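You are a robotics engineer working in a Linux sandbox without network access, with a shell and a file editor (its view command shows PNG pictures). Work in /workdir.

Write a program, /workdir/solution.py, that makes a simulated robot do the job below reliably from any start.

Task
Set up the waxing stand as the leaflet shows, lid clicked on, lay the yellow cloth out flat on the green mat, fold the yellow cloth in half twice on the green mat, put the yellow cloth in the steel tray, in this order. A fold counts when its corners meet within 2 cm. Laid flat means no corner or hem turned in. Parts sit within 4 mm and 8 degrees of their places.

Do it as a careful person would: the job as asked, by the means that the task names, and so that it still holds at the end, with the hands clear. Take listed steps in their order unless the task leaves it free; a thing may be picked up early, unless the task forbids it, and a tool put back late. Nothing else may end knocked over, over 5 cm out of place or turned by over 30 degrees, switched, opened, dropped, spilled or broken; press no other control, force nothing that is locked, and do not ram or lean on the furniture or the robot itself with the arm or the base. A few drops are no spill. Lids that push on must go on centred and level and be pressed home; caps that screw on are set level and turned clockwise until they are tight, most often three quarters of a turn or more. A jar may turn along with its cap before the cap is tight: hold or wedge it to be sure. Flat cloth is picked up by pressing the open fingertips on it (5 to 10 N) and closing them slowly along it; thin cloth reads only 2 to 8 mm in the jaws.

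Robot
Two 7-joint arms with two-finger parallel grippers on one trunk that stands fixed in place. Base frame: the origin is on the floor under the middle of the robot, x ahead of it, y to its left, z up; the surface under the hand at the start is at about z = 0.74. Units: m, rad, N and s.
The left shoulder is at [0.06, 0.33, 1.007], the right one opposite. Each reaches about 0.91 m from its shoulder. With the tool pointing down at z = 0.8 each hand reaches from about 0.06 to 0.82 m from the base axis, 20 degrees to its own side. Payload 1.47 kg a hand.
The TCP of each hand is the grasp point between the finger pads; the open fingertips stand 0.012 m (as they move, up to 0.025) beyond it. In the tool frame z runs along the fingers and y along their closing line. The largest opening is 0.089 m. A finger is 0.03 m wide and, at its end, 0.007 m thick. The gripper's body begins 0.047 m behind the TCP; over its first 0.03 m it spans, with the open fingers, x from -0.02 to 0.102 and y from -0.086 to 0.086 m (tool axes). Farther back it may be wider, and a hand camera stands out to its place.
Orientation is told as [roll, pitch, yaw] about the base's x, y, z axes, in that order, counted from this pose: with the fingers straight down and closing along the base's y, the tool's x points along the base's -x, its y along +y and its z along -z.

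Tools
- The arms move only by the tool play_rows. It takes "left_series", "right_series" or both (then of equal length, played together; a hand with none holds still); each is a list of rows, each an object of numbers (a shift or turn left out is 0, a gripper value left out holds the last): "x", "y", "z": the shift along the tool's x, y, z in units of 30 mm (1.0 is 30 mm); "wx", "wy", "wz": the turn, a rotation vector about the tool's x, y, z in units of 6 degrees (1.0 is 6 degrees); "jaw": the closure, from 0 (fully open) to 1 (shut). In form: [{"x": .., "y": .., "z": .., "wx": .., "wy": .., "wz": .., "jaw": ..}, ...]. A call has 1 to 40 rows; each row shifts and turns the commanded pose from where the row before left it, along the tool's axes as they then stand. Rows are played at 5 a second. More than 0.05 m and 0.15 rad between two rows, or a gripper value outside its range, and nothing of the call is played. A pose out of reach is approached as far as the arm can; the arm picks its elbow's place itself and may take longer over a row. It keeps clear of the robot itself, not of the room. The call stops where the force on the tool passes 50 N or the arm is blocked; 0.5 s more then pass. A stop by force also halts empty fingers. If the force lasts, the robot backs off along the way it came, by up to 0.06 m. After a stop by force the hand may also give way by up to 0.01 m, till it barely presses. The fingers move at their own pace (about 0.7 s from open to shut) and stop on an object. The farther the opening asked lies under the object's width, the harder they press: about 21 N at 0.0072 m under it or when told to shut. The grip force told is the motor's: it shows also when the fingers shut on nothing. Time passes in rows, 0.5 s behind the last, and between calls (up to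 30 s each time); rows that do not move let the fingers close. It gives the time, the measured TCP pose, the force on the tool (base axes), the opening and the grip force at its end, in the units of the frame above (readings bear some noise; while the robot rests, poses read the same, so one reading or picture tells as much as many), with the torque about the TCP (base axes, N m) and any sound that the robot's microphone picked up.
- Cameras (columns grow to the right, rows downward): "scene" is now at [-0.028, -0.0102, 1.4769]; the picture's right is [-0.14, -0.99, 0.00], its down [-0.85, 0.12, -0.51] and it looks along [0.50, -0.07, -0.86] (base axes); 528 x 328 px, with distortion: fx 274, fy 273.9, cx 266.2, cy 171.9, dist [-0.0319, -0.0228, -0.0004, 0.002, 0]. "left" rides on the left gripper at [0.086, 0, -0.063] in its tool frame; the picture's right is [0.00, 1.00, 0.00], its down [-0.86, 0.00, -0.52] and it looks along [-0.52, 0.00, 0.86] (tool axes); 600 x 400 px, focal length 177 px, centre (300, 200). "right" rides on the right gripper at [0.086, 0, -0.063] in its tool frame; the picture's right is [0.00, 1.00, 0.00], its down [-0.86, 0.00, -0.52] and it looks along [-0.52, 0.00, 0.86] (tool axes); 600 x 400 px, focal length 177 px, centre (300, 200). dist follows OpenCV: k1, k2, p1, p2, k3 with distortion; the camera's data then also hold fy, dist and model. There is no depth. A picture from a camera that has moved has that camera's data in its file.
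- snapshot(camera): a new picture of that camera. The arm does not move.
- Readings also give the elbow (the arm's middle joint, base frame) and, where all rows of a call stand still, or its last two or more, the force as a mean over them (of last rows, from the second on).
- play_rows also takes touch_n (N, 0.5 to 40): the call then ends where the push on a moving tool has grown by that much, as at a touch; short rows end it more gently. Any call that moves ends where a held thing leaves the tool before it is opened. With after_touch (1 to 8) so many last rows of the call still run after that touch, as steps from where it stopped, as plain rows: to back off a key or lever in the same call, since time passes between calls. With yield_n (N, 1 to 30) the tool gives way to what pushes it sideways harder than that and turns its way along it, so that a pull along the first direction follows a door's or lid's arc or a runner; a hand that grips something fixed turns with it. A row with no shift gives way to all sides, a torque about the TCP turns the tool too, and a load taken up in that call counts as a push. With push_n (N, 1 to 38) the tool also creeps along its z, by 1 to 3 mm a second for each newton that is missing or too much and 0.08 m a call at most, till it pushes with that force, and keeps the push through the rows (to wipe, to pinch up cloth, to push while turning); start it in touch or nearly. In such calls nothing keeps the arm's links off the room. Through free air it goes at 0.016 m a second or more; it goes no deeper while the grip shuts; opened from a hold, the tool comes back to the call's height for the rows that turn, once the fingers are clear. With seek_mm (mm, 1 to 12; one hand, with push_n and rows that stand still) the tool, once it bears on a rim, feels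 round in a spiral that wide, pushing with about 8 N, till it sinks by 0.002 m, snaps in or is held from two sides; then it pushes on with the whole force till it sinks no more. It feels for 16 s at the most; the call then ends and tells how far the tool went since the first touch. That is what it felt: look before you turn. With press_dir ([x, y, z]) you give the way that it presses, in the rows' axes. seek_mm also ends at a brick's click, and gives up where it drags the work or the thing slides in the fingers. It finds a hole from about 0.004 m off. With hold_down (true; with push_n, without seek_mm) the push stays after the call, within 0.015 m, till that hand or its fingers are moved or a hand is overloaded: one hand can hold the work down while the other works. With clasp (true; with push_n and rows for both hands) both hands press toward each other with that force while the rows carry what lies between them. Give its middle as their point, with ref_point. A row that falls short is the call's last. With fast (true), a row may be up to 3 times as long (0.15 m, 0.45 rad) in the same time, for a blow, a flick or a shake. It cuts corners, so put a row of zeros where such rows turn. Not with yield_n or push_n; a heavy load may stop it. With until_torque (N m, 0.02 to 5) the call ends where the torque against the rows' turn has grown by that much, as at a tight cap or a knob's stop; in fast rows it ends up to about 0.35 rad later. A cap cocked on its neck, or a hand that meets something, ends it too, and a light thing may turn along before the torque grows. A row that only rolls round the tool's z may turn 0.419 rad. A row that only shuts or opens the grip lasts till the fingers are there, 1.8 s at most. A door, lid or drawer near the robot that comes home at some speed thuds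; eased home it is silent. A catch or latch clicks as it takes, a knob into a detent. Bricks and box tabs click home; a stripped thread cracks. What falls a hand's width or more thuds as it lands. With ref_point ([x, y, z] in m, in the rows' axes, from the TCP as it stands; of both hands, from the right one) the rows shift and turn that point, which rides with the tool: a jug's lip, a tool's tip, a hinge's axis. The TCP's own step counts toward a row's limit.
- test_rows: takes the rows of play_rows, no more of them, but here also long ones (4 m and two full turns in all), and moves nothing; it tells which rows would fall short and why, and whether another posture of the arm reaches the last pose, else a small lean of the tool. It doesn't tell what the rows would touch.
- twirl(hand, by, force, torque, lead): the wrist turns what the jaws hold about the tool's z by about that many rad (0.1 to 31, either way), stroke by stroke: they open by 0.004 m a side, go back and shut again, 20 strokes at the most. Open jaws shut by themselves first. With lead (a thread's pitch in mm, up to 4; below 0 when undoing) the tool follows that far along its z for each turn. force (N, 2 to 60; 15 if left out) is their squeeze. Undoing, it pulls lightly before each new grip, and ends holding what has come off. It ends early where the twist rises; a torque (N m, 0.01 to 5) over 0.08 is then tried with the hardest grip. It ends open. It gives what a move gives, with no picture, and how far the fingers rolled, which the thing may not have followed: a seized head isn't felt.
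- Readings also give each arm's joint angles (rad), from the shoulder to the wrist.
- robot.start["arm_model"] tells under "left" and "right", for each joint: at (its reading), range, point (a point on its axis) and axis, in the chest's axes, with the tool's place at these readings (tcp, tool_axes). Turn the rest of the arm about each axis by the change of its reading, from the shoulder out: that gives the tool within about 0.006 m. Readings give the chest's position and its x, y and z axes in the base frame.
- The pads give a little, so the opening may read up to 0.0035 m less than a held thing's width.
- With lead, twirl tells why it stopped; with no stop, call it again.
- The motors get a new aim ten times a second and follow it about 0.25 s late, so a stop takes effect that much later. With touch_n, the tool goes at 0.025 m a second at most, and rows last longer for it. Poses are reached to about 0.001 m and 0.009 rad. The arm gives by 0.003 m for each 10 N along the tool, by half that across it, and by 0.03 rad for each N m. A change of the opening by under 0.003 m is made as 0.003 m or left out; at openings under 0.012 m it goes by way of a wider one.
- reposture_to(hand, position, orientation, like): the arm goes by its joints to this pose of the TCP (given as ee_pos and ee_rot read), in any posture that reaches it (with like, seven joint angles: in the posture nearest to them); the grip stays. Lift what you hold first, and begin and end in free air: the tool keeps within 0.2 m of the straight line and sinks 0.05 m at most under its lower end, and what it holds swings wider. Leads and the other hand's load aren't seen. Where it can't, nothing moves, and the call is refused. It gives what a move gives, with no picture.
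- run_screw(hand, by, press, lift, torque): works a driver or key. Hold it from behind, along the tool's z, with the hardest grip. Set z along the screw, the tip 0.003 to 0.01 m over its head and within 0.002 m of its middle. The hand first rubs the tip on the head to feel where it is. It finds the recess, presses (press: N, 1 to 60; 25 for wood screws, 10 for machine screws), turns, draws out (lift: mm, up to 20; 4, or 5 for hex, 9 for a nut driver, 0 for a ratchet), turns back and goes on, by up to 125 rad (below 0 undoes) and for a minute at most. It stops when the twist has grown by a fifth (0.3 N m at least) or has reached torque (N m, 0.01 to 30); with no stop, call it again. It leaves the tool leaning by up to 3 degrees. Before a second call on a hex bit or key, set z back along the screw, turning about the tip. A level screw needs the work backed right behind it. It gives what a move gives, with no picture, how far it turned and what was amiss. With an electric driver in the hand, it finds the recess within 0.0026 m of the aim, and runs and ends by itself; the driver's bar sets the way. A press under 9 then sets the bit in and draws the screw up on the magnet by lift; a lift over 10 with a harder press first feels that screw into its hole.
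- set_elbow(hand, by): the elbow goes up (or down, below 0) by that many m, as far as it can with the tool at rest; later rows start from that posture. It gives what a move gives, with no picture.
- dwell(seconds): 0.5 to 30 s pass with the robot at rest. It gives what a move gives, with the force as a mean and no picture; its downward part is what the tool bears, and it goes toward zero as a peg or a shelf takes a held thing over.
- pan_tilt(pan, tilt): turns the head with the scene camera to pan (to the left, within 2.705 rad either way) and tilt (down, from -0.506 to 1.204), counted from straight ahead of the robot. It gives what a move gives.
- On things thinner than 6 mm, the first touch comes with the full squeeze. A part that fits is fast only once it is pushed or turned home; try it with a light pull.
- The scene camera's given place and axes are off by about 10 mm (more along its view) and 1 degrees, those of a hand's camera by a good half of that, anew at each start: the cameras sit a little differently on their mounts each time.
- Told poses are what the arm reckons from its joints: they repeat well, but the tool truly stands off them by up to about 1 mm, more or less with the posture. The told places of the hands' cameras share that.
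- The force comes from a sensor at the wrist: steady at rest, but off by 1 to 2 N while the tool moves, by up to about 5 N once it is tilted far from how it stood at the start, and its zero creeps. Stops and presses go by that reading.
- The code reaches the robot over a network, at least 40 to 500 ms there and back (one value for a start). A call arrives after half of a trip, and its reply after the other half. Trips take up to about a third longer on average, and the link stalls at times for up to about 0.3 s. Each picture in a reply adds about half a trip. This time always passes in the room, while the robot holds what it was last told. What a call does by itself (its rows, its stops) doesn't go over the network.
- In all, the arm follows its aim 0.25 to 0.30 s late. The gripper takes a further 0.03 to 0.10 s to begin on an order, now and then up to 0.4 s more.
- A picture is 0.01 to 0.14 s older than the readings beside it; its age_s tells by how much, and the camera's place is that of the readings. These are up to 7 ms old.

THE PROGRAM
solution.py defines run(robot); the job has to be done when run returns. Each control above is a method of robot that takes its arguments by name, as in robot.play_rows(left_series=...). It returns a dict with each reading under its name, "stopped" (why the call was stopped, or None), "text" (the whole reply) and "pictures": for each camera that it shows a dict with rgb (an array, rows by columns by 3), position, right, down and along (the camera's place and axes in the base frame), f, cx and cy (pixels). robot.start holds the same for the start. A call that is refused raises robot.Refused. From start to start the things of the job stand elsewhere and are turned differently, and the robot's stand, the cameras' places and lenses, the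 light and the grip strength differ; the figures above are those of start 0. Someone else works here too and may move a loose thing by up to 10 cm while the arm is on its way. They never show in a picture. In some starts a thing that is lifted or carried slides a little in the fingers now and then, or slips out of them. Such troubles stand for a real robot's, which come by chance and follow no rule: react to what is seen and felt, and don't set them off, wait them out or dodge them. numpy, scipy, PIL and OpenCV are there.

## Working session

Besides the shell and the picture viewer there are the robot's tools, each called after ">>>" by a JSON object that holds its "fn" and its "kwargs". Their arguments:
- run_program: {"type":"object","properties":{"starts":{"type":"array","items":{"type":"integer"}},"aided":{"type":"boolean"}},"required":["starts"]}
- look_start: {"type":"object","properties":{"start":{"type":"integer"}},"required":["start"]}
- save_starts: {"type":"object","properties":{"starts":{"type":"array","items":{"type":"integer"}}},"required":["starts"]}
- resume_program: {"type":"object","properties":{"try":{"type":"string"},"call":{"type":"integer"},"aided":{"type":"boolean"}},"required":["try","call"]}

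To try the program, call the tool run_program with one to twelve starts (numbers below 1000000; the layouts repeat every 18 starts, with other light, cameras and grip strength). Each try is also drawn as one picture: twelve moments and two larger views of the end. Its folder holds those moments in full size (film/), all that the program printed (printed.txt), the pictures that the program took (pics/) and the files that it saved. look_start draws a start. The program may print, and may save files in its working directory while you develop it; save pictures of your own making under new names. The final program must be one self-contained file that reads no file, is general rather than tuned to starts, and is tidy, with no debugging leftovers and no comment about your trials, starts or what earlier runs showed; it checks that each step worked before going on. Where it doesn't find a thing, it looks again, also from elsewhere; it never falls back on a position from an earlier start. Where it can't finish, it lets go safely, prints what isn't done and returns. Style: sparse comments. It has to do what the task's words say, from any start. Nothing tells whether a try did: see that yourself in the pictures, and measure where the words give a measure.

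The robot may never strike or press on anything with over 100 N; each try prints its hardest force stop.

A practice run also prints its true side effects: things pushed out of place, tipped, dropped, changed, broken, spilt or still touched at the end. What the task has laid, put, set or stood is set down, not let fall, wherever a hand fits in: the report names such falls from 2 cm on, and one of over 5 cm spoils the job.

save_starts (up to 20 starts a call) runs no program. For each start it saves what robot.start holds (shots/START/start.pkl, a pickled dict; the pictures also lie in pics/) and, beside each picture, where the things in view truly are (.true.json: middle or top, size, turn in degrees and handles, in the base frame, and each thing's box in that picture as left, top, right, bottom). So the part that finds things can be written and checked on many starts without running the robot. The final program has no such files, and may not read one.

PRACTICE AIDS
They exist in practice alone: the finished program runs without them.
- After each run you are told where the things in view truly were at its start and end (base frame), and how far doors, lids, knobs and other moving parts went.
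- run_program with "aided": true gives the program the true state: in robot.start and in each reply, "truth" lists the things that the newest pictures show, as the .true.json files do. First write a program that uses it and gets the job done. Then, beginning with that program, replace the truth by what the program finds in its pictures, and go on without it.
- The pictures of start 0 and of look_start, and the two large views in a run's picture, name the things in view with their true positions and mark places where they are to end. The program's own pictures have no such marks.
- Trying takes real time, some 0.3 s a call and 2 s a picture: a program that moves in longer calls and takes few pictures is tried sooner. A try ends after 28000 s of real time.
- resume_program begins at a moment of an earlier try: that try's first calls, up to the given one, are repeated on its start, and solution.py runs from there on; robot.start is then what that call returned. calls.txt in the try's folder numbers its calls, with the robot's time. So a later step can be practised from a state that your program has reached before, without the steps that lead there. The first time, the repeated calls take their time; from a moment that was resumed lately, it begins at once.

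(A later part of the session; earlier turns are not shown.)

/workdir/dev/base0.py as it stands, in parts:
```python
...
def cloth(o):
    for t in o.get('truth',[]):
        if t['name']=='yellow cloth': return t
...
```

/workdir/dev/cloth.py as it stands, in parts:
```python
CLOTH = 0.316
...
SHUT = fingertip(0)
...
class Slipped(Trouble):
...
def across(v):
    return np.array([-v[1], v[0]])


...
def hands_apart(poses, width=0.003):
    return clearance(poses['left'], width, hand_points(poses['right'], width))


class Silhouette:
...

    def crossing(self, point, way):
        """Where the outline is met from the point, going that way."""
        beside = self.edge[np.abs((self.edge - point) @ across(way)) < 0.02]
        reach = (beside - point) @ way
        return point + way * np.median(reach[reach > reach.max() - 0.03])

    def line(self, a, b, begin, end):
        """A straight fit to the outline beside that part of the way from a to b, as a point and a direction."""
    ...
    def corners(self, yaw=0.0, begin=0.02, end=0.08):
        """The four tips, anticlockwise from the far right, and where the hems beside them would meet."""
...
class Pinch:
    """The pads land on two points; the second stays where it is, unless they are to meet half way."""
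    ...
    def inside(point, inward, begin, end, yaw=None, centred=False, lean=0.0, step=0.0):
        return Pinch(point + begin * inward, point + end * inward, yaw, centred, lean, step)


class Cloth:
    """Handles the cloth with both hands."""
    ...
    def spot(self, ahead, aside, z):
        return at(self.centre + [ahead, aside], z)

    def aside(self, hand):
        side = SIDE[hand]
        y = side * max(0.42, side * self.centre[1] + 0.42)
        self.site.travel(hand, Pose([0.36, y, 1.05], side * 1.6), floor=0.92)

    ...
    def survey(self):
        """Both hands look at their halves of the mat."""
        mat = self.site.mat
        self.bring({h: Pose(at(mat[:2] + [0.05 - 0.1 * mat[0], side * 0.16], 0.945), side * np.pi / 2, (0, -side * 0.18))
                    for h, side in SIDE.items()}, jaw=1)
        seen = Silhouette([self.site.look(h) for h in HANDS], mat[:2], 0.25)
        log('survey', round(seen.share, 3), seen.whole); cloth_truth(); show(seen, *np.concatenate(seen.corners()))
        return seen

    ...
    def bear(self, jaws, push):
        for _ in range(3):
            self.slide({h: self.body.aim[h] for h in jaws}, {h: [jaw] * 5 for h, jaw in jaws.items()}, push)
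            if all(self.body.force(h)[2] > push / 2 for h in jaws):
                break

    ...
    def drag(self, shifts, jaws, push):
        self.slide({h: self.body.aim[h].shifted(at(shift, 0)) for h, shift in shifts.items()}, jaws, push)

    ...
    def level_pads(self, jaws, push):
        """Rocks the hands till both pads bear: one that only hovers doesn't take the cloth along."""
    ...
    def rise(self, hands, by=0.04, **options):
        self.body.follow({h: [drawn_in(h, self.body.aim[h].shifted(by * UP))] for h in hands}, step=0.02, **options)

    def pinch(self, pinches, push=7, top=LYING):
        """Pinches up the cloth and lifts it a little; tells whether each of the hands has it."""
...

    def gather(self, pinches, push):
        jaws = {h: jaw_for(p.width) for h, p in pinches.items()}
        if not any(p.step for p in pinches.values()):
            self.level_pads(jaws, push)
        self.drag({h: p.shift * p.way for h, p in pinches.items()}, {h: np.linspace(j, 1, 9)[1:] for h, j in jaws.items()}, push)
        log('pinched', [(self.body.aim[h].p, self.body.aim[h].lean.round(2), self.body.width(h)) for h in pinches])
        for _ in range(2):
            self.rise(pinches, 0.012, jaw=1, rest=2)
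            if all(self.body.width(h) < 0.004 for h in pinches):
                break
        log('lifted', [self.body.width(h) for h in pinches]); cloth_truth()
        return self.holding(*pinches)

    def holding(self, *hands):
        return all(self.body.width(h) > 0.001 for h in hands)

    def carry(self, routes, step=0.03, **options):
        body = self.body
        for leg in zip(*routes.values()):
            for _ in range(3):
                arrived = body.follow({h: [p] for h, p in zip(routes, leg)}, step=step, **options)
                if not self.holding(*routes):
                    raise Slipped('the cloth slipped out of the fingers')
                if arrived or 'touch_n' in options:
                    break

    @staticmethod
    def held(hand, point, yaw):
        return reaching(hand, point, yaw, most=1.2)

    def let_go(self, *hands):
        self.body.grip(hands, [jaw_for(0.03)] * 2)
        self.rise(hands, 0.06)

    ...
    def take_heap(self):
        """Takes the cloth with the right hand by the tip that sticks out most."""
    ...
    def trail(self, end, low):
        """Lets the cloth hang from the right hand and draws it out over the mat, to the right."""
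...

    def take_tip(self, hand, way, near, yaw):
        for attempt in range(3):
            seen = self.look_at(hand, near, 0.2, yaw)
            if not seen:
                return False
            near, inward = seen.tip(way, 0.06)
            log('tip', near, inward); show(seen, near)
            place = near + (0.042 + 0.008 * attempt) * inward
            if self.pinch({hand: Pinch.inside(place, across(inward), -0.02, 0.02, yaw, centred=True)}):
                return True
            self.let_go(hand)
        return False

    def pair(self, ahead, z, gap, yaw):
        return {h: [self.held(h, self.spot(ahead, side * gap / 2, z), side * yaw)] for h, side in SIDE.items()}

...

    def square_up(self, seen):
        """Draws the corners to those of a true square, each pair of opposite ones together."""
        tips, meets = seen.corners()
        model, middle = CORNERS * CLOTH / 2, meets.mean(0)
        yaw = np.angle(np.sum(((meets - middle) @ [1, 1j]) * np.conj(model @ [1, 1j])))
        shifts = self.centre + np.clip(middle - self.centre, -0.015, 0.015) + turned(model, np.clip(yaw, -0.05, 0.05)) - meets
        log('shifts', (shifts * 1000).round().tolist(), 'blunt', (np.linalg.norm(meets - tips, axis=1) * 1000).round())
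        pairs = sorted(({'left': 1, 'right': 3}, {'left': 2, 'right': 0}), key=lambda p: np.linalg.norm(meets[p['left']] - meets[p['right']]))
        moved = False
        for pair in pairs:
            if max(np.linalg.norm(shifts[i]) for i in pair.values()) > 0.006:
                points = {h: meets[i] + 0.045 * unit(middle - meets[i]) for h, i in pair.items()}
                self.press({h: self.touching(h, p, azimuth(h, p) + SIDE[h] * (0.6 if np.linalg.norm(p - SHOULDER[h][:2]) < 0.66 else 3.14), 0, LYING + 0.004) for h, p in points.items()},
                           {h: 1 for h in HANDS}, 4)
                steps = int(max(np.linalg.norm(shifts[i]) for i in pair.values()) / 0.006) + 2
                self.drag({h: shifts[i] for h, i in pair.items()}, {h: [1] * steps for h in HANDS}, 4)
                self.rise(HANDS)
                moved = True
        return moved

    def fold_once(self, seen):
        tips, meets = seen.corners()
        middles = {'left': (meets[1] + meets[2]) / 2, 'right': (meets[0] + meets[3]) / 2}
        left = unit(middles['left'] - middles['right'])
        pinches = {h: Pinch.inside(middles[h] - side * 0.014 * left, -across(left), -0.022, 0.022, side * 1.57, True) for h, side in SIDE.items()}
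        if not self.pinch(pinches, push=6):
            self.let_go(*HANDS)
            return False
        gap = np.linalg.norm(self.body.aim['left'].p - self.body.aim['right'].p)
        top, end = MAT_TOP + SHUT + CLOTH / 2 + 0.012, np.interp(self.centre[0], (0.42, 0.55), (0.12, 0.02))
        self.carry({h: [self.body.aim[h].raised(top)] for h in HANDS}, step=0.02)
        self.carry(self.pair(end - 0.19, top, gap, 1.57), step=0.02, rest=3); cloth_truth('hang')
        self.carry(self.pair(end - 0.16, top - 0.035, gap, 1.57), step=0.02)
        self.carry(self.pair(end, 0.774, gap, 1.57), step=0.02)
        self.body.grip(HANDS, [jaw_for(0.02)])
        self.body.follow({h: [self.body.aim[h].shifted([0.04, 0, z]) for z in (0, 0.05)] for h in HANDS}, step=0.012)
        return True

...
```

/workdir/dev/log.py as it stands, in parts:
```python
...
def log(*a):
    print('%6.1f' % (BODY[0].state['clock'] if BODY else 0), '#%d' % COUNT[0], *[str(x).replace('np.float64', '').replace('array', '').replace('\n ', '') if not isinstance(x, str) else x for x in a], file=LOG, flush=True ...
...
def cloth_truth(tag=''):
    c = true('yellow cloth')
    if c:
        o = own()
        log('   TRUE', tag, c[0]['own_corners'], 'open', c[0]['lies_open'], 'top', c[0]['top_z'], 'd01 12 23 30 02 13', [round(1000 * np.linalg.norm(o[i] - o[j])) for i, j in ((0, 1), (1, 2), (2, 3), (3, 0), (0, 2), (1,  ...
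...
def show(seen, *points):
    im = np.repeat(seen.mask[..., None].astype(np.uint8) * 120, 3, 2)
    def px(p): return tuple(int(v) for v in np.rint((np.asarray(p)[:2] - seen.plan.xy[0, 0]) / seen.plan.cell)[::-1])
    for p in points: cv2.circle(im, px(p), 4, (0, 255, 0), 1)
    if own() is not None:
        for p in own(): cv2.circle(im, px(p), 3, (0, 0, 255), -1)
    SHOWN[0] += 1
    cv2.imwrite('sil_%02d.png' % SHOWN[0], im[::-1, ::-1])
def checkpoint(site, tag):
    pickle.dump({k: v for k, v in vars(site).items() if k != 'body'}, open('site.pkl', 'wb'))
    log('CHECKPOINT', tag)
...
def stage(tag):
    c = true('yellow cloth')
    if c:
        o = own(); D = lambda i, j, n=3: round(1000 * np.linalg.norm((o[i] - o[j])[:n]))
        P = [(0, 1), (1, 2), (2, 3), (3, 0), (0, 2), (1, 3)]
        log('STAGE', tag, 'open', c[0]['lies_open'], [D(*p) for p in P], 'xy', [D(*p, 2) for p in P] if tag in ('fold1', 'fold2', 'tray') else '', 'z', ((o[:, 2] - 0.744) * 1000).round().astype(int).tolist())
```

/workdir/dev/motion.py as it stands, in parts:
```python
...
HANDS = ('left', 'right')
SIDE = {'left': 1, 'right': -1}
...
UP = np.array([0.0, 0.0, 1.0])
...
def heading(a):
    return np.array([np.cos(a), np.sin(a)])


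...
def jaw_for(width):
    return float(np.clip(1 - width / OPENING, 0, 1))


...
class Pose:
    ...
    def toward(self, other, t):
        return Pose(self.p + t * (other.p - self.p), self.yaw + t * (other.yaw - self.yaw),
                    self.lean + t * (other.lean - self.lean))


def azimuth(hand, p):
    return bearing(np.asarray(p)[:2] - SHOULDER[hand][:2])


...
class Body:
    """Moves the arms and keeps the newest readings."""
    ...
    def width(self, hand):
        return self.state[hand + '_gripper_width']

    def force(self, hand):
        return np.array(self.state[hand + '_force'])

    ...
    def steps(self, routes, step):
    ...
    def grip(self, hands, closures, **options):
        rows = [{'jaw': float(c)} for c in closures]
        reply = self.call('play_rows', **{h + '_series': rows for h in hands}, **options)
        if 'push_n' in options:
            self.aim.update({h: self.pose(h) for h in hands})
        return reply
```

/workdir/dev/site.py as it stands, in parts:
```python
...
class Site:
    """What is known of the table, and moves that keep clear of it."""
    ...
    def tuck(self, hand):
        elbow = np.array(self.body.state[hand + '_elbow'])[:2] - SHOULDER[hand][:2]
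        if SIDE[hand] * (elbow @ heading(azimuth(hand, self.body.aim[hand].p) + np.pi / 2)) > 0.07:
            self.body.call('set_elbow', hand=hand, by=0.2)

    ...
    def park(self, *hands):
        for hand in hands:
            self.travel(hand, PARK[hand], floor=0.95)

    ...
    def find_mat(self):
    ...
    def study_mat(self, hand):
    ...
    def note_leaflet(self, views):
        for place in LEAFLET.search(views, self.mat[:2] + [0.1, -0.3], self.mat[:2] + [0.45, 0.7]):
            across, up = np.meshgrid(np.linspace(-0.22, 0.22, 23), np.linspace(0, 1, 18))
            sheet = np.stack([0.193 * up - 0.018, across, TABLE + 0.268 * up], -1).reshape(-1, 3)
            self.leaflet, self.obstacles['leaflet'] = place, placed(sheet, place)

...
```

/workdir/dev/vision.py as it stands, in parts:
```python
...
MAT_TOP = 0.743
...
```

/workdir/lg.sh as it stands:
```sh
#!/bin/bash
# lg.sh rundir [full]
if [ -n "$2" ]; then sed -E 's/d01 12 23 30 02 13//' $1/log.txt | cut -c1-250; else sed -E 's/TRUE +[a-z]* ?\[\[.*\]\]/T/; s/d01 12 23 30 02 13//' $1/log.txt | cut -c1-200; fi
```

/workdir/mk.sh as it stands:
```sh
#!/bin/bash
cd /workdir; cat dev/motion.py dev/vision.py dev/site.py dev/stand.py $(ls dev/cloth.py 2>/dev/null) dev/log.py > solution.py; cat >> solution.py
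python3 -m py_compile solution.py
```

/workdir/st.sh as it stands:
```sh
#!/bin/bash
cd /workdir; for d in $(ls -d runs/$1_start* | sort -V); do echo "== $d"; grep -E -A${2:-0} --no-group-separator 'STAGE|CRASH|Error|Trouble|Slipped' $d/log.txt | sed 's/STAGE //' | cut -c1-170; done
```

View /workdir/v/a.png

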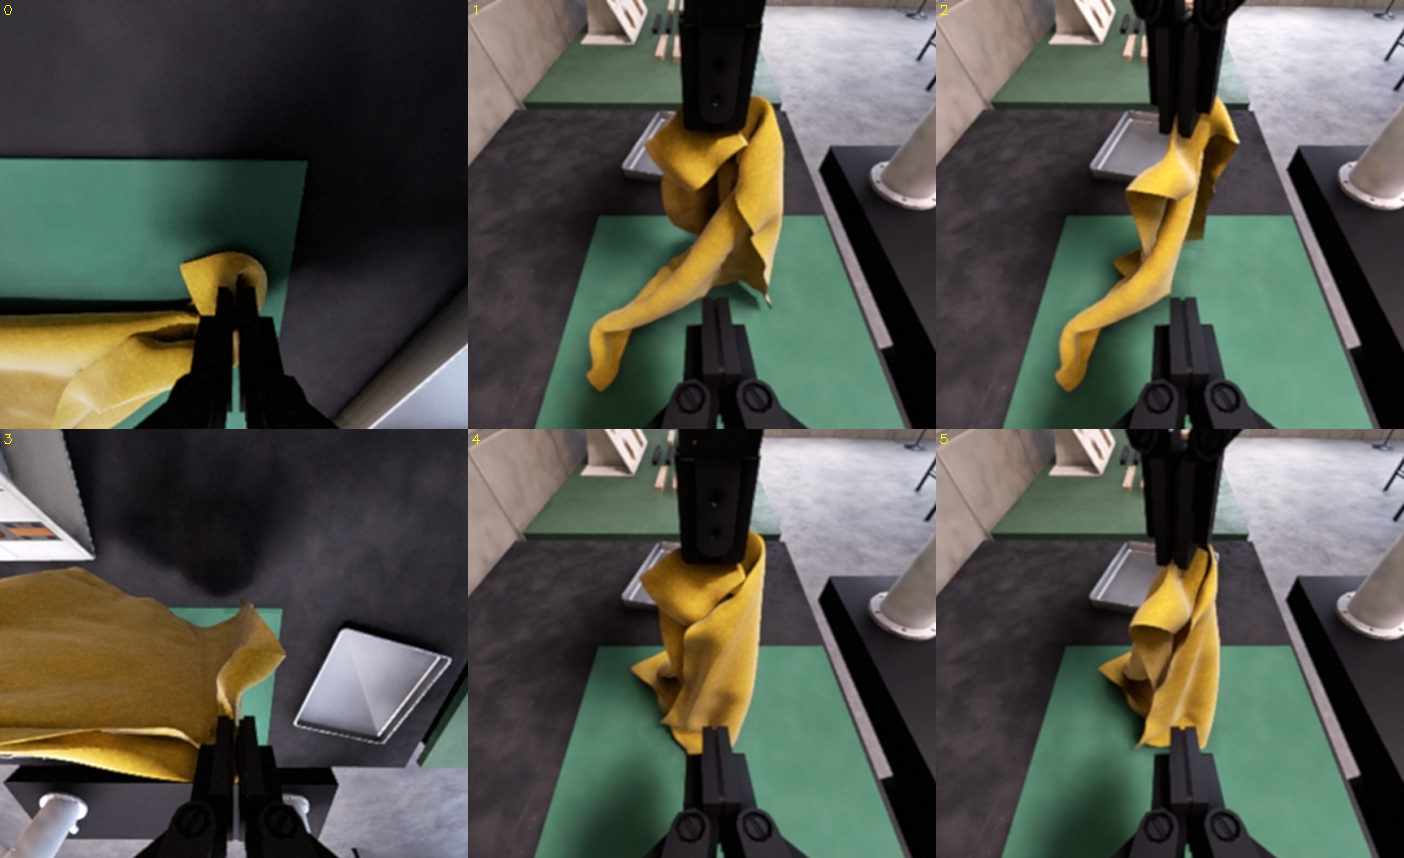

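```bash
cd /workdir && cp dev/cloth.py dev/cloth_v2.py && python3 - <<'E'
s=open('dev/site.py').read()
s=s.replace("""        if SIDE[hand] * (elbow @ heading(azimuth(hand, self.body.aim[hand].p) + np.pi / 2)) > 0.07:""","""        if abs(elbow @ heading(azimuth(hand, self.body.aim[hand].p) + np.pi / 2)) > 0.07:""")
open('dev/site.py','w').write(s)
s=open('dev/cloth.py').read()
a=s.index("    def gather(self, pinches, push):"); b=s.index("    def holding(self")
s=s[:a]+'''    def close(self, pinches, push):
        jaws = {h: jaw_for(p.width) for h, p in pinches.items()}
        if not any(p.step for p in pinches.values()):
            self.level_pads(jaws, push)
        self.drag({h: p.shift * p.way for h, p in pinches.items()}, {h: np.linspace(j, 1, 9)[1:] for h, j in jaws.items()}, push)
        log('pinched', [(self.body.aim[h].p, self.body.aim[h].lean.round(2), self.body.width(h)) for h in pinches])
        for _ in range(2):
            self.rise(pinches, 0.012, jaw=1, rest=2)
            if all(self.body.width(h) < 0.004 for h in pinches):
                break
        log('lifted', [self.body.width(h) for h in pinches]); cloth_truth()

    def gather(self, pinches, push):
        """Closes the pads along the cloth; a hand that has too little of it gathers more at the same place."""
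        body = self.body
        self.close(pinches, push)
        for _ in range(2):
            weak = {h: Pinch.inside(body.aim[h].p[:2], p.way, -0.016, 0.016, centred=True)
                    for h, p in pinches.items() if body.width(h) < 0.0018}
            if weak:
                jaws = {h: jaw_for(p.width) for h, p in weak.items()}
                body.grip(weak, [jaw_for(0.032)] * 2)
                self.rise(weak, -0.007)
                self.bear(jaws, push)
                self.close(weak, push)
        return self.holding(*pinches)

'''+s[b:]
s=s.replace("""                if arrived or 'touch_n' in options:
                    break
""","""                for hand in routes:
                    self.site.tuck(hand)
                if arrived:
                    break
""")
a=s.index("    def pair(self"); b=s.index("    def square_up(")
s=s[:a]+'''    def pair(self, ahead, z, gap, yaws):
        return {h: [self.held(h, self.spot(ahead, side * gap / 2, z), yaws[h])] for h, side in SIDE.items()}

    def tension(self):
        return (self.body.force('right') - self.body.force('left'))[1] / 2

    def hang(self, ahead, depth, apart, yaws):
        """Lifts the cloth till it hangs taut between the hands; gives their height and distance."""
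        body, top = self.body, MAT_TOP + SHUT + depth + 0.015
        here = {h: body.aim[h] for h in HANDS}
        gap = np.clip(np.linalg.norm(here['left'].p - here['right'].p) - 0.015, 0.2, apart)
        there = self.pair(ahead, top, gap, yaws)
        for turn in (0.5, 1, 0):
            half = {h: self.held(h, (here[h].p + there[h][0].p) / 2 + 0.03 * UP, here[h].toward(there[h][0], turn).yaw) for h in HANDS}
            room = min(hands_apart(dict(zip(HANDS, pair))) for pair in zip(*body.steps({h: [half[h]] + there[h] for h in HANDS}, 0.05).values()))
            if room > 0.008:
                break
        else:
            raise Slipped('the hands are in the way of each other')
        self.carry({h: [half[h]] + there[h] for h in HANDS}, rest=2)
        slack, trace = self.tension(), []
        while gap < apart - 0.001:
            gap = min(apart, gap + 0.009)
            self.carry(self.pair(ahead, top, gap, yaws), rest=2)
            trace.append(round(self.tension() - slack, 1))
            if self.tension() > slack + 1.2:
                gap -= 0.006
                break
        log('hanging', round(gap, 3), 'room', round(room, 3), round(slack, 1), trace); cloth_truth()
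        return top, gap

    def lay(self, begin, end, depth, apart, yaws, low=0.825):
        begin, end = np.clip([begin, end], 0.23 - self.centre[0], [0.88, 0.9] - self.centre[0])
        top, gap = self.hang(begin, depth, apart, yaws)
        for share in (0, 0.5, 1):
            self.carry(self.pair(begin + share * (end - begin), top - 0.025 + share * (low - top + 0.025), gap, yaws))
        log('laid'); cloth_truth()
        return gap

    def open_up(self):
        """From any state to lying roughly open, with two corners free at the near side."""
        self.aside('left')
        self.take_heap()
        hand, yaws = self.trail(-0.28, 0.84), {h: side * np.pi for h, side in SIDE.items()}
        if not self.take_tip('left', [0, 1], hand + [0, 0.3], 4.7, 0.058, 0.048):
            return False
        self.lay(-0.19, 0.11, 0.27, 0.34, yaws)
        self.let_go('left')
        if not self.take_tip('left', [-1, 0], self.spot(-0.06, 0, 0), np.pi, 0.044, 0.042):
            return False
        self.lay(-0.19, 0.13, 0.31, 0.255, yaws)
        self.let_go(*HANDS)
        return True

    def spread(self, seen):
        """Lifts the cloth by its near corners, lays it down again and smooths out the pinches."""
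        outer, inner, yaws = 0.01, 0.054, {'left': 1.57, 'right': -4.71}
        tips, pinches = seen.corners()[0], {}
        for (hand, side), (i, j) in zip(SIDE.items(), ((2, 1), (3, 0))):
            point, way = seen.line(tips[i], tips[j], 0.02, 0.08)
            hem = seen.crossing(point - side * 0.018 * across(way), -way, 0.01) + side * 0.003 * across(way)
            pinches[hand] = Pinch.inside(hem, way, outer, inner, yaws[hand], True)
        if not self.pinch(pinches):
            self.let_go(*HANDS)
            return False
        end = inner - CLOTH / 2
        gap = self.lay(0.19, end + 0.025, CLOTH - 0.02, CLOTH - 0.03, yaws, low=0.8)
        self.carry(self.pair(end + 0.012, 0.79, gap, yaws))
        self.carry(self.pair(end + 0.024, 0.772, gap, yaws), step=0.006)
        self.bear({h: 1 for h in HANDS}, 4); cloth_truth('down')
        jaws = np.linspace(jaw_for(0.012), jaw_for(inner - outer), 8)
        self.drag({h: np.array([outer - inner, 0]) / 2 for h in HANDS}, {h: jaws for h in HANDS}, 4)
        cloth_truth('opened')
        self.drag({h: np.array([-0.024, side * 0.002]) for h, side in SIDE.items()}, {h: jaws[[-1] * 6] for h in HANDS}, 4)
        self.rise(HANDS)
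        return True

'''+s[b:]
s=s.replace("""    def crossing(self, point, way):
        \"\"\"Where the outline is met from the point, going that way.\"\"\"
        beside = self.edge[np.abs((self.edge - point) @ across(way)) < 0.02]""","""    def crossing(self, point, way, within=0.02):
        \"\"\"Where the outline is met from the point, going that way.\"\"\"
        beside = self.edge[np.abs((self.edge - point) @ across(way)) < within]""")
s=s.replace("def take_tip(self, hand, way, near, yaw):","def take_tip(self, hand, way, near, yaw, depth, width):")
s=s.replace("place = near + (0.042 + 0.008 * attempt) * inward","place = near + (depth + 0.008 * attempt) * inward")
s=s.replace("Pinch.inside(place, across(inward), -0.02, 0.02, yaw, centred=True)","Pinch.inside(place, across(inward), -width / 2, width / 2, yaw, centred=True)")
s=s.replace("""        gap = np.linalg.norm(self.body.aim['left'].p - self.body.aim['right'].p)
        top, end = MAT_TOP""","""        gap, yaws = np.linalg.norm(self.body.aim['left'].p - self.body.aim['right'].p), {h: side * 1.57 for h, side in SIDE.items()}
        top, end = MAT_TOP""").replace("gap, 1.57)","gap, yaws)")
s=s.replace("""        log('survey', round(seen.share, 3), seen.whole); cloth_truth(); show(seen, *np.concatenate(seen.corners()))""","""        if seen:
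            tips, meets = seen.corners()
            log('survey', round(seen.share, 3), seen.whole, 'blunt', (np.linalg.norm(tips - meets, axis=1) * 1000).round(), 'sides', (np.linalg.norm(tips - np.roll(tips, -1, 0), axis=1) * 1000).round()); cloth_truth(); show(seen, *tips, *meets)""")
open('dev/cloth.py','w').write(s)
E
cat > dev/run_flat.py <<'E'
@guarded
def run(robot):
    b=Body(robot);site=Site(b)
    site.find_mat();log('mat',site.mat)
    views=site.study_mat('left');site.note_leaflet(views);site.park('left')
    site.study_mat('right');site.park('right');checkpoint(site,'calibrated');log(site.mat,site.leaflet)
    c=Cloth(site)
    if not c.open_up():
        log('STAGE open_up failed'); return
    seen=c.survey();stage('rough')
    for i in range(2):
        if seen.share<0.5 or seen.share>0.97: break
        ok=c.spread(seen)
        seen=c.survey();stage('spread' if ok else 'spread missed')
E
./mk.sh < dev/run_flat.py
```

```text
(no output)
```

>>> {"fn": "run_program", "kwargs": {"starts": [1,3,4,6,10,13,17], "aided": true}}

```text
start 1: the program ran to its end; ended at 353 s after 140 calls; force stops 0; side effects: none; picture: runs/071_start1/film.png
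truly, at the start (base frame, m): wax pot middle [0.611, 0.297, 0.769], turned 100.0 degrees; felt dauber middle [0.787, 0.364, 0.777], turned -57.0 degrees; billet rest middle [0.67, 0.366, 0.767], turned 3.0 degrees; billet rest middle [0.548, 0.354, 0.767], turned 21.0 degrees; sample billet middle [0.752, 0.532, 0.752], turned 158.0 degrees; pot lid middle [0.632, 0.469, 0.748], turned 85.0 degrees; yellow cloth middle [0.579, -0.31, 0.763], its own corners [[0.543, -0.287, 0.745], [0.561, -0.412, 0.774], [0.59, -0.331, 0.774], [0.642, -0.185, 0.741]], 28% lying open; green mat top [0.585, 0.045, 0.743], turned -90.0 degrees; steel tray middle [0.551, -0.322, 0.752], turned -67.0 degrees
truly, at the end (base frame, m): wax pot middle [0.611, 0.297, 0.769], turned 100.0 degrees; felt dauber middle [0.787, 0.364, 0.777], turned -57.0 degrees; billet rest middle [0.67, 0.366, 0.767], turned 3.0 degrees; billet rest middle [0.548, 0.354, 0.767], turned 21.0 degrees; sample billet middle [0.752, 0.532, 0.752], turned 158.0 degrees; pot lid middle [0.632, 0.469, 0.748], turned 85.0 degrees; yellow cloth middle [0.566, 0.045, 0.746], its own corners [[0.709, 0.214, 0.744], [0.418, 0.183, 0.744], [0.458, -0.12, 0.744], [0.723, -0.096, 0.744]], 87% lying open; green mat top [0.585, 0.045, 0.743], turned -90.0 degrees; wax tray top [0.551, -0.322, 0.744], turned -67.0 degrees; steel tray middle [0.551, -0.322, 0.752], turned -67.0 degrees; leaflet middle [0.961, 0.299, 0.873], turned -91.0 degrees

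start 3: the program ran to its end; ended at 340 s after 157 calls; force stops 0; side effects: none; picture: runs/071_start3/film.png
truly, at the start (base frame, m): wax pot middle [0.668, 0.324, 0.769], turned -151.0 degrees; felt dauber middle [0.482, 0.424, 0.777], turned -149.0 degrees; billet rest middle [0.518, 0.512, 0.767], turned -102.0 degrees; billet rest middle [0.57, 0.411, 0.767], turned -175.0 degrees; sample billet middle [0.655, 0.567, 0.752], turned -101.0 degrees; pot lid middle [0.642, 0.42, 0.748], turned -179.0 degrees; yellow cloth middle [0.484, -0.259, 0.763], its own corners [[0.457, -0.226, 0.745], [0.436, -0.351, 0.774], [0.489, -0.282, 0.774], [0.582, -0.158, 0.741]], 28% lying open; green mat top [0.485, 0.095, 0.743], turned -90.0 degrees; wax tray top [0.454, -0.261, 0.744], turned -84.0 degrees; steel tray middle [0.454, -0.261, 0.752], turned -84.0 degrees; leaflet middle [0.832, 0.356, 0.873], turned -86.0 degrees
truly, at the end (base frame, m): wax pot middle [0.668, 0.324, 0.769], turned -151.0 degrees; felt dauber middle [0.482, 0.424, 0.777], turned -149.0 degrees; billet rest middle [0.518, 0.512, 0.767], turned -102.0 degrees; billet rest middle [0.57, 0.411, 0.767], turned -175.0 degrees; sample billet middle [0.655, 0.567, 0.752], turned -101.0 degrees; pot lid middle [0.642, 0.42, 0.748], turned -179.0 degrees; yellow cloth middle [0.492, 0.083, 0.746], its own corners [[0.651, 0.234, 0.744], [0.358, 0.225, 0.744], [0.384, -0.07, 0.748], [0.635, -0.079, 0.744]], 85% lying open; green mat top [0.485, 0.095, 0.743], turned -90.0 degrees; wax tray top [0.454, -0.261, 0.744], turned -84.0 degrees; steel tray middle [0.454, -0.261, 0.752], turned -84.0 degrees; leaflet middle [0.832, 0.356, 0.873], turned -86.0 degrees

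start 4: the program ran to its end; ended at 170 s after 93 calls; force stops 0; side effects: wax cloth is still touched; picture: runs/071_start4/film.png
truly, at the start (base frame, m): wax pot middle [0.55, 0.23, 0.769], turned -114.0 degrees; felt dauber middle [0.403, 0.469, 0.777], turned 83.0 degrees; billet rest middle [0.614, 0.436, 0.767], turned 129.0 degrees; billet rest middle [0.428, 0.322, 0.767], turned 110.0 degrees; sample billet middle [0.57, 0.336, 0.752], turned -4.0 degrees; pot lid middle [0.431, 0.243, 0.748], turned -30.0 degrees; yellow cloth middle [0.407, -0.399, 0.763], its own corners [[0.386, -0.362, 0.745], [0.343, -0.481, 0.774], [0.407, -0.423, 0.774], [0.521, -0.317, 0.741]], 28% lying open; green mat top [0.435, -0.055, 0.743], turned -90.0 degrees; steel tray middle [0.377, -0.396, 0.752], turned -95.0 degrees; leaflet middle [0.807, 0.193, 0.873], turned -91.0 degrees
truly, at the end (base frame, m): felt dauber middle [0.403, 0.469, 0.777], turned 83.0 degrees; billet rest middle [0.428, 0.322, 0.767], turned 110.0 degrees; pot lid middle [0.431, 0.243, 0.748], turned -30.0 degrees; yellow cloth middle [0.51, -0.07, 0.761], its own corners [[0.384, -0.062, 0.745], [0.518, 0.118, 0.744], [0.378, -0.053, 0.744], [0.574, -0.203, 0.761]], 34% lying open; green mat top [0.435, -0.055, 0.743], turned -90.0 degrees; wax tray top [0.377, -0.396, 0.744], turned -95.0 degrees; steel tray middle [0.377, -0.396, 0.752], turned -95.0 degrees

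start 6: the program ran to its end; ended at 321 s after 144 calls; force stops 0; side effects: none; picture: runs/071_start6/film.png
truly, at the start (base frame, m): wax pot middle [0.514, 0.243, 0.769], turned 152.0 degrees; felt dauber middle [0.409, 0.48, 0.777], turned 164.0 degrees; billet rest middle [0.532, 0.176, 0.767], turned -77.0 degrees; billet rest middle [0.621, 0.212, 0.767], turned -132.0 degrees; sample billet middle [0.519, 0.385, 0.752], turned 12.0 degrees; pot lid middle [0.414, 0.307, 0.748], turned -92.0 degrees; yellow cloth middle [0.5, -0.439, 0.763], its own corners [[0.485, -0.398, 0.745], [0.424, -0.509, 0.774], [0.496, -0.462, 0.774], [0.626, -0.377, 0.741]], 28% lying open; green mat top [0.435, -0.055, 0.743], turned -90.0 degrees; wax tray top [0.471, -0.431, 0.744], turned -104.0 degrees; steel tray middle [0.471, -0.431, 0.752], turned -104.0 degrees; leaflet middle [0.794, 0.258, 0.873], turned -89.0 degrees
truly, at the end (base frame, m): wax pot middle [0.514, 0.243, 0.769], turned 152.0 degrees; felt dauber middle [0.409, 0.48, 0.777], turned 164.0 degrees; billet rest middle [0.532, 0.176, 0.767], turned -77.0 degrees; billet rest middle [0.621, 0.212, 0.767], turned -132.0 degrees; sample billet middle [0.519, 0.385, 0.752], turned 12.0 degrees; pot lid middle [0.414, 0.307, 0.748], turned -92.0 degrees; yellow cloth middle [0.442, -0.071, 0.745], its own corners [[0.608, 0.077, 0.744], [0.296, 0.07, 0.744], [0.309, -0.217, 0.744], [0.582, -0.234, 0.744]], 90% lying open; green mat top [0.435, -0.055, 0.743], turned -90.0 degrees; wax tray top [0.471, -0.431, 0.744], turned -104.0 degrees; steel tray middle [0.471, -0.431, 0.752], turned -104.0 degrees; leaflet middle [0.794, 0.258, 0.873], turned -89.0 degrees

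start 10: the program ran to its end; ended at 180 s after 84 calls; force stops 0; side effects: none; picture: runs/071_start10/film.png
truly, at the start (base frame, m): wax pot middle [0.689, 0.415, 0.769], turned -100.0 degrees; felt dauber middle [0.52, 0.531, 0.777], turned 131.0 degrees; billet rest middle [0.529, 0.301, 0.767], turned -112.0 degrees; billet rest middle [0.659, 0.318, 0.767], turned -106.0 degrees; sample billet middle [0.657, 0.25, 0.752], turned 3.0 degrees; pot lid middle [0.588, 0.406, 0.748], turned 67.0 degrees; yellow cloth middle [0.496, -0.368, 0.763], its own corners [[0.472, -0.333, 0.745], [0.438, -0.454, 0.774], [0.498, -0.392, 0.774], [0.604, -0.28, 0.741]], 28% lying open; green mat top [0.535, -0.005, 0.743], turned -90.0 degrees; steel tray middle [0.466, -0.368, 0.752], turned -91.0 degrees
truly, at the end (base frame, m): wax pot middle [0.689, 0.415, 0.769], turned -100.0 degrees; felt dauber middle [0.52, 0.531, 0.777], turned 131.0 degrees; billet rest middle [0.529, 0.301, 0.767], turned -112.0 degrees; billet rest middle [0.659, 0.318, 0.767], turned -106.0 degrees; sample billet middle [0.657, 0.25, 0.752], turned 3.0 degrees; pot lid middle [0.588, 0.406, 0.748], turned 67.0 degrees; yellow cloth middle [0.619, -0.029, 0.754], its own corners [[0.537, -0.157, 0.75], [0.457, 0.036, 0.744], [0.619, 0.115, 0.776], [0.683, -0.106, 0.743]], 46% lying open; green mat top [0.535, -0.005, 0.743], turned -90.0 degrees; wax tray top [0.466, -0.368, 0.744], turned -91.0 degrees; steel tray middle [0.466, -0.368, 0.752], turned -91.0 degrees; leaflet middle [0.901, 0.297, 0.873], turned -87.0 degrees

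start 13: the program ran to its end; ended at 181 s after 90 calls; force stops 0; side effects: none; picture: runs/071_start13/film.png
truly, at the start (base frame, m): wax pot middle [0.39, 0.065, 0.769], turned 144.0 degrees; felt dauber middle [0.352, 0.239, 0.777], turned 171.0 degrees; billet rest middle [0.474, 0.129, 0.767], turned 16.0 degrees; billet rest middle [0.513, 0.044, 0.767], turned 92.0 degrees; sample billet middle [0.462, 0.292, 0.752], turned -26.0 degrees; pot lid middle [0.39, 0.167, 0.748], turned 93.0 degrees; yellow cloth middle [0.413, -0.595, 0.763], its own corners [[0.402, -0.554, 0.745], [0.33, -0.658, 0.774], [0.407, -0.618, 0.774], [0.544, -0.546, 0.741]], 28% lying open; green mat top [0.385, -0.205, 0.743], turned -90.0 degrees; wax tray top [0.385, -0.585, 0.744], turned -110.0 degrees; steel tray middle [0.385, -0.585, 0.752], turned -110.0 degrees; leaflet middle [0.706, 0.082, 0.873], turned -84.0 degrees
truly, at the end (base frame, m): wax pot middle [0.39, 0.065, 0.769], turned 144.0 degrees; felt dauber middle [0.352, 0.239, 0.777], turned 171.0 degrees; billet rest middle [0.474, 0.129, 0.767], turned 16.0 degrees; billet rest middle [0.513, 0.044, 0.767], turned 92.0 degrees; sample billet middle [0.462, 0.292, 0.752], turned -26.0 degrees; pot lid middle [0.39, 0.167, 0.748], turned 93.0 degrees; yellow cloth middle [0.496, -0.229, 0.75], its own corners [[0.422, -0.239, 0.747], [0.323, -0.172, 0.744], [0.483, -0.128, 0.745], [0.545, -0.298, 0.745]], 45% lying open; green mat top [0.385, -0.205, 0.743], turned -90.0 degrees; wax tray top [0.385, -0.585, 0.744], turned -110.0 degrees; steel tray middle [0.385, -0.585, 0.752], turned -110.0 degrees; leaflet middle [0.706, 0.082, 0.873], turned -84.0 degrees

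start 17: the program ran to its end; ended at 215 s after 99 calls; force stops 0; side effects: none; picture: runs/071_start17/film.png
truly, at the start (base frame, m): wax pot middle [0.663, 0.2, 0.769], turned -87.0 degrees; felt dauber middle [0.683, 0.424, 0.777], turned 177.0 degrees; billet rest middle [0.796, 0.21, 0.767], turned 28.0 degrees; billet rest middle [0.88, 0.437, 0.767], turned -88.0 degrees; sample billet middle [0.722, 0.504, 0.752], turned 179.0 degrees; pot lid middle [0.678, 0.349, 0.748], turned 13.0 degrees; yellow cloth middle [0.692, -0.397, 0.763], its own corners [[0.659, -0.37, 0.745], [0.662, -0.496, 0.774], [0.7, -0.42, 0.775], [0.769, -0.28, 0.741]], 28% lying open; green mat top [0.685, -0.055, 0.743], turned -90.0 degrees; wax tray top [0.663, -0.405, 0.744], turned -74.0 degrees
truly, at the end (base frame, m): wax pot middle [0.663, 0.2, 0.769], turned -87.0 degrees; felt dauber middle [0.683, 0.424, 0.777], turned 177.0 degrees; billet rest middle [0.796, 0.21, 0.767], turned 28.0 degrees; billet rest middle [0.88, 0.437, 0.767], turned -88.0 degrees; sample billet middle [0.722, 0.504, 0.752], turned 179.0 degrees; pot lid middle [0.678, 0.349, 0.748], turned 13.0 degrees; yellow cloth middle [0.794, -0.026, 0.754], its own corners [[0.773, 0.035, 0.755], [0.632, 0.032, 0.763], [0.751, 0.043, 0.752], [0.843, -0.127, 0.757]], 26% lying open; green mat top [0.685, -0.055, 0.743], turned -90.0 degrees; wax tray top [0.663, -0.405, 0.744], turned -74.0 degrees; steel tray middle [0.663, -0.405, 0.752], turned -74.0 degrees
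```

```bash
cd /workdir; ./st.sh 071; for s in 1 3 6; do echo == $s; ./lg.sh runs/071_start$s | grep -vE "imbalance|pinched|mat|CHECK" | cut -c1-150; done
```

```text
== runs/071_start1
 217.3 #90 rough open 0.74 [178, 311, 262, 240, 341, 353] xy  z [12, 0, 0, -1]
 288.3 #117 spread open 0.87 [304, 301, 266, 312, 412, 423] xy  z [0, 0, 0, 0]
 351.1 #140 spread open 0.87 [293, 306, 266, 310, 418, 413] xy  z [0, 0, 0, 0]
== runs/071_start3
 206.4 #99 rough open 0.5 [116, 242, 228, 199, 295, 251] xy  z [15, 0, 0, 1]
 280.3 #132 spread open 0.91 [313, 295, 306, 311, 439, 427] xy  z [0, 0, 0, 0]
 339.6 #157 spread open 0.85 [293, 296, 251, 313, 405, 411] xy  z [0, 0, 4, 0]
== runs/071_start4
 170.0 #93 open_up failed
== runs/071_start6
 198.9 #94 rough open 0.68 [166, 283, 273, 226, 338, 323] xy  z [7, 0, 0, 0]
 259.0 #121 spread open 0.93 [312, 297, 306, 312, 441, 427] xy  z [0, 0, 0, 0]
 320.3 #144 spread open 0.9 [312, 287, 274, 312, 419, 417] xy  z [0, 0, 0, 0]
== runs/071_start10
 179.2 #84 rough open 0.46 [209, 183, 232, 155, 285, 267] xy  z [6, 0, 32, -1]
== runs/071_start13
 180.9 #90 rough open 0.45 [120, 166, 181, 136, 127, 255] xy  z [3, 0, 1, 1]
== runs/071_start17
 214.3 #99 rough open 0.26 [141, 120, 193, 176, 24, 264] xy  z [11, 19, 8, 13]
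== 1
  16.6 #4    elbow right 0.1 play_rows
  65.5 #26    elbow right 0.1 play_rows
  79.9 #32 [ 0.5858  0.0446 -0.0007] [0.8788 0.304  0.0125]
  88.9 #37 heap [ 0.5498 -0.3214  0.4212] [ 0.642  -0.1898] [-0.3413 -0.9399] [ 0.6291 -0.2255] 0.002563626556454368 True
 108.6 #42 lifted [0.0021]
 108.6 #42    T open 0.27 top 0.798  [129, 89, 143, 132, 68, 230]
 122.8 #48 trailed
 122.8 #48    T open 0.38 top 0.828  [129, 81, 213, 193, 55, 288]
 129.5 #50 tip [0.6003 0.0641] [-0.2575 -0.9663]
 148.0 #58 lifted [0.0021]
 148.0 #58    T open 0.33 top 0.828  [114, 73, 213, 191, 46, 269]
 160.4 #64 hanging 0.279 room 0.125 -0.0 [(0.4), (0.7), (1.2), (1.4)]
 160.4 #64    T open 0.24 top 1.046  [278, 251, 218, 198, 124, 269]
 166.9 #67 laid
 166.9 #67    T open 0.32 top 0.814  [280, 271, 227, 227, 10, 261]
 174.1 #71 tip [0.5002 0.0356] [ 0.9999 -0.0151]
 192.5 #78 lifted [0.0021]
 192.5 #78    T open 0.36 top 0.814  [276, 273, 229, 226, 25, 275]
 201.9 #82 hanging 0.203 room 0.047 9.2 [(2.2)]
 201.9 #82    T open 0.12 top 1.085  [278, 277, 235, 209, 370, 319]
 208.2 #85 laid
 208.2 #85    T open 0.7 top 0.816  [186, 311, 257, 220, 328, 342]
 217.3 #90 survey 0.751 True blunt [8. 9. 4. 4.] sides [255. 243. 308. 273.]
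 217.3 #90    T open 0.74 top 0.789  [178, 311, 262, 240, 341, 353]
 217.3 #90 STAGE rough open 0.74 [178, 311, 262, 240, 341, 353] xy  z [12, 0, 0, -1]
 248.8 #99 lifted [0.0021, 0.0021]
 248.8 #99    T open 0.69 top 0.783  [153, 300, 257, 252, 332, 344]
 259.8 #104 hanging 0.286 room 0.093 -0.0 [(0.1), (0.1), (0.4)]
 259.8 #104    T open 0.1 top 1.068  [243, 295, 221, 297, 384, 365]
 267.6 #107 laid
 267.6 #107    T open 0.84 top 0.786  [276, 303, 260, 308, 410, 403]
 274.4 #111    T open 0.83 top 0.764  [268, 303, 243, 310, 400, 398]
 277.4 #112    T open 0.87 top 0.768  [307, 306, 243, 311, 399, 425]
 288.3 #117 survey 0.898 True blunt [ 7.  3. 12.  1.] sides [310. 299. 305. 271.]
 288.3 #117    T open 0.87 top 0.769  [304, 301, 266, 312, 412, 423]
 288.3 #117 STAGE spread open 0.87 [304, 301, 266, 312, 412, 423] xy  z [0, 0, 0, 0]
 311.8 #122 lifted [0.0021, 0.0021]
 311.8 #122    T open 0.82 top 0.775  [262, 303, 239, 312, 395, 398]
 321.2 #126 hanging 0.286 room 0.104 -0.2 [(0.1), (0.0)]
 321.2 #126    T open 0.09 top 1.076  [238, 294, 237, 304, 392, 369]
 329.1 #129 laid
 329.1 #129    T open 0.83 top 0.798  [254, 303, 252, 312, 408, 388]
 337.2 #134    T open 0.83 top 0.77  [250, 301, 244, 311, 405, 382]
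 340.3 #135    T open 0.86 top 0.77  [286, 304, 259, 311, 414, 407]
 351.1 #140 survey 0.892 True blunt [ 8.  3. 11.  5.] sides [309. 289. 304. 273.]
 351.1 #140    T open 0.87 top 0.768  [293, 306, 266, 310, 418, 413]
 351.1 #140 STAGE spread open 0.87 [293, 306, 266, 310, 418, 413] xy  z [0, 0, 0, 0]
== 3
   1.5 #1    elbow left 0.12 play_rows
  65.9 #29 [0.4854 0.0957 0.0003] [0.7498 0.356  0.06  ]
  74.0 #34 heap [ 0.4524 -0.2593  0.1098] [ 0.5803 -0.16  ] [-0.5932 -0.805 ] [ 0.5577 -0.1906] 0.0032235181594885975 True
  88.5 #40 lifted [0.002]
  88.5 #40    T open 0.27 top 0.798  [129, 89, 148, 138, 67, 236]
 102.6 #47 trailed
 102.6 #47    T open 0.33 top 0.825  [136, 87, 206, 197, 65, 284]
 109.1 #48    elbow left -0.12 play_rows
 110.6 #50 tip [0.5618 0.1144] [-0.4588 -0.8885]
 136.4 #60 lifted [0.002]
 136.4 #60    T open 0.3 top 0.826  [123, 86, 206, 193, 61, 282]
 141.7 #62    elbow left 0.13 play_rows
 151.5 #69 hanging 0.281 room 0.128 -0.2 [(0.4), (0.4), (0.9), (1.6)]
 151.5 #69    T open 0.22 top 1.054  [261, 235, 226, 211, 117, 262]
 158.5 #73 laid
 158.5 #73    T open 0.32 top 0.825  [283, 270, 251, 252, 15, 275]
 164.9 #77 tip [0.4159 0.0957] [ 0.9983 -0.0583]
 177.7 #82 lifted [0.002]
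 177.7 #82    T open 0.35 top 0.811  [257, 245, 251, 255, 20, 325]
 183.2 #84    elbow left 0.11 play_rows
 190.0 #89 hanging 0.203 room 0.052 6.3 [(3.6)]
 190.0 #89    T open 0.13 top 1.086  [267, 261, 236, 204, 360, 305]
 198.1 #94 laid
 198.1 #94    T open 0.49 top 0.818  [125, 243, 230, 183, 277, 256]
 206.4 #99 survey 0.528 True blunt [19.  0.  7.  5.] sides [216. 188. 235. 260.]
 206.4 #99    T open 0.5 top 0.781  [116, 242, 228, 199, 295, 251]
 206.4 #99 STAGE rough open 0.5 [116, 242, 228, 199, 295, 251] xy  z [15, 0, 0, 1]
 234.2 #107 lifted [0.002, 0.002]
 234.2 #107    T open 0.49 top 0.78  [106, 238, 205, 195, 289, 232]
 253.8 #119 hanging 0.286 room 0.011 -1.2 [(0.1), (-0.1), (0.0), (0.1), (0.0), (-0.1), (0.1), (0.2), (0.2), (0.1)]
 253.8 #119    T open 0.11 top 1.067  [239, 306, 236, 301, 384, 385]
 261.0 #122 laid
 261.0 #122    T open 0.84 top 0.788  [264, 312, 263, 310, 407, 409]
 267.3 #126    T open 0.83 top 0.762  [277, 306, 265, 312, 417, 405]
 270.1 #127    T open 0.9 top 0.761  [304, 296, 307, 312, 440, 422]
 280.3 #132 survey 0.938 True blunt [ 4.  1.  5. 14.] sides [309. 309. 297. 301.]
 280.3 #132    T open 0.91 top 0.764  [313, 295, 306, 311, 439, 427]
 280.3 #132 STAGE spread open 0.91 [313, 295, 306, 311, 439, 427] xy  z [0, 0, 0, 0]
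 304.4 #139 lifted [0.002, 0.002]
 304.4 #139    T open 0.88 top 0.768  [290, 299, 284, 315, 424, 416]
 314.4 #144 hanging 0.286 room 0.099 -1.1 [(-0.0), (0.4)]
 314.4 #144    T open 0.09 top 1.065  [239, 303, 238, 310, 388, 386]
 320.2 #147 laid
 320.2 #147    T open 0.86 top 0.786  [271, 307, 261, 313, 407, 410]
 325.2 #150    T open 0.83 top 0.761  [276, 309, 251, 312, 405, 409]
 328.1 #151    T open 0.85 top 0.765  [288, 296, 258, 312, 406, 411]
 339.6 #157 survey 0.868 True blunt [ 4.  2. 14.  3.] sides [311. 278. 312. 264.]
 339.6 #157    T open 0.85 top 0.768  [293, 296, 251, 313, 405, 411]
 339.6 #157 STAGE spread open 0.85 [293, 296, 251, 313, 405, 411] xy  z [0, 0, 4, 0]
== 6
   1.5 #1    elbow right 0.15 play_rows
  37.7 #16    elbow left -0.1 play_rows
  61.3 #28 [ 0.4362 -0.0554 -0.0038] [0.7097 0.2602 0.06  ]
  69.7 #34 heap [ 0.4722 -0.4304 -0.2405] [ 0.6231 -0.3809] [-0.8388 -0.5444] [ 0.5912 -0.4016] -0.0003278659493123476 True
  88.8 #39 lifted [0.002]
  88.8 #39    T open 0.27 top 0.798  [130, 90, 147, 135, 68, 235]
 101.5 #45 trailed
 101.5 #45    T open 0.35 top 0.828  [233, 119, 178, 186, 135, 289]
 109.3 #48 tip [ 0.5196 -0.0288] [-0.1106 -0.9939]
 120.2 #53 lifted [0.0015]
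 120.2 #53    T open 0.33 top 0.829  [224, 114, 178, 186, 135, 287]
 135.4 #59 lifted [0.002]
 135.4 #59    T open 0.32 top 0.829  [224, 104, 178, 186, 135, 261]
 148.6 #67 hanging 0.292 room 0.13 0.2 [(0.1), (0.4), (0.6), (0.8), (1.6)]
 148.6 #67    T open 0.21 top 1.05  [275, 258, 213, 190, 111, 273]
 154.6 #70 laid
 154.6 #70    T open 0.32 top 0.82  [274, 274, 246, 237, 10, 282]
 161.4 #74 tip [ 0.3836 -0.0534] [ 0.9912 -0.1323]
 173.5 #79 lifted [0.002]
 173.5 #79    T open 0.34 top 0.813  [230, 229, 246, 240, 17, 320]
 182.8 #84 hanging 0.203 room 0.052 9.6 [(4.0)]
 182.8 #84    T open 0.12 top 1.088  [269, 281, 225, 208, 359, 313]
 189.8 #89 laid
 189.8 #89    T open 0.66 top 0.819  [175, 283, 268, 211, 316, 323]
 198.9 #94 survey 0.697 True blunt [22. 13.  5.  3.] sides [251. 232. 279. 275.]
 198.9 #94    T open 0.68 top 0.785  [166, 283, 273, 226, 338, 323]
 198.9 #94 STAGE rough open 0.68 [166, 283, 273, 226, 338, 323] xy  z [7, 0, 0, 0]
 223.0 #101 lifted [0.002, 0.002]
 223.0 #101    T open 0.67 top 0.783  [148, 274, 261, 236, 328, 315]
 236.3 #109 hanging 0.28 room 0.065 0.0 [(0.0), (-0.2), (-0.0), (0.2), (0.4), (1.4)]
 236.3 #109    T open 0.09 top 1.066  [251, 301, 240, 299, 394, 379]
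 241.6 #112 laid
 241.6 #112    T open 0.85 top 0.788  [282, 299, 266, 304, 414, 401]
 246.2 #115    T open 0.85 top 0.763  [275, 299, 265, 309, 415, 398]
 248.9 #116    T open 0.92 top 0.766  [310, 300, 302, 309, 440, 424]
 259.0 #121 survey 0.945 True blunt [ 5.  5. 11. 12.] sides [310. 307. 297. 301.]
 259.0 #121    T open 0.93 top 0.764  [312, 297, 306, 312, 441, 427]
 259.0 #121 STAGE spread open 0.93 [312, 297, 306, 312, 441, 427] xy  z [0, 0, 0, 0]
 287.1 #127 lifted [0.002, 0.002]
 287.1 #127    T open 0.88 top 0.773  [285, 289, 282, 312, 422, 403]
 295.3 #131 hanging 0.286 room 0.098 0.0 [(-0.1), (0.3)]
 295.3 #131    T open 0.09 top 1.069  [246, 288, 242, 308, 394, 374]
 300.6 #134 laid
 300.6 #134    T open 0.85 top 0.791  [276, 290, 260, 313, 409, 398]
 306.1 #138    T open 0.83 top 0.767  [272, 293, 249, 311, 404, 393]
 308.8 #139    T open 0.88 top 0.761  [301, 283, 272, 312, 414, 411]
 320.3 #144 survey 0.918 True blunt [ 5.  4. 18.  9.] sides [311. 306. 288. 284.]
 320.3 #144    T open 0.9 top 0.761  [312, 287, 274, 312, 419, 417]
 320.3 #144 STAGE spread open 0.9 [312, 287, 274, 312, 419, 417] xy  z [0, 0, 0, 0]
```

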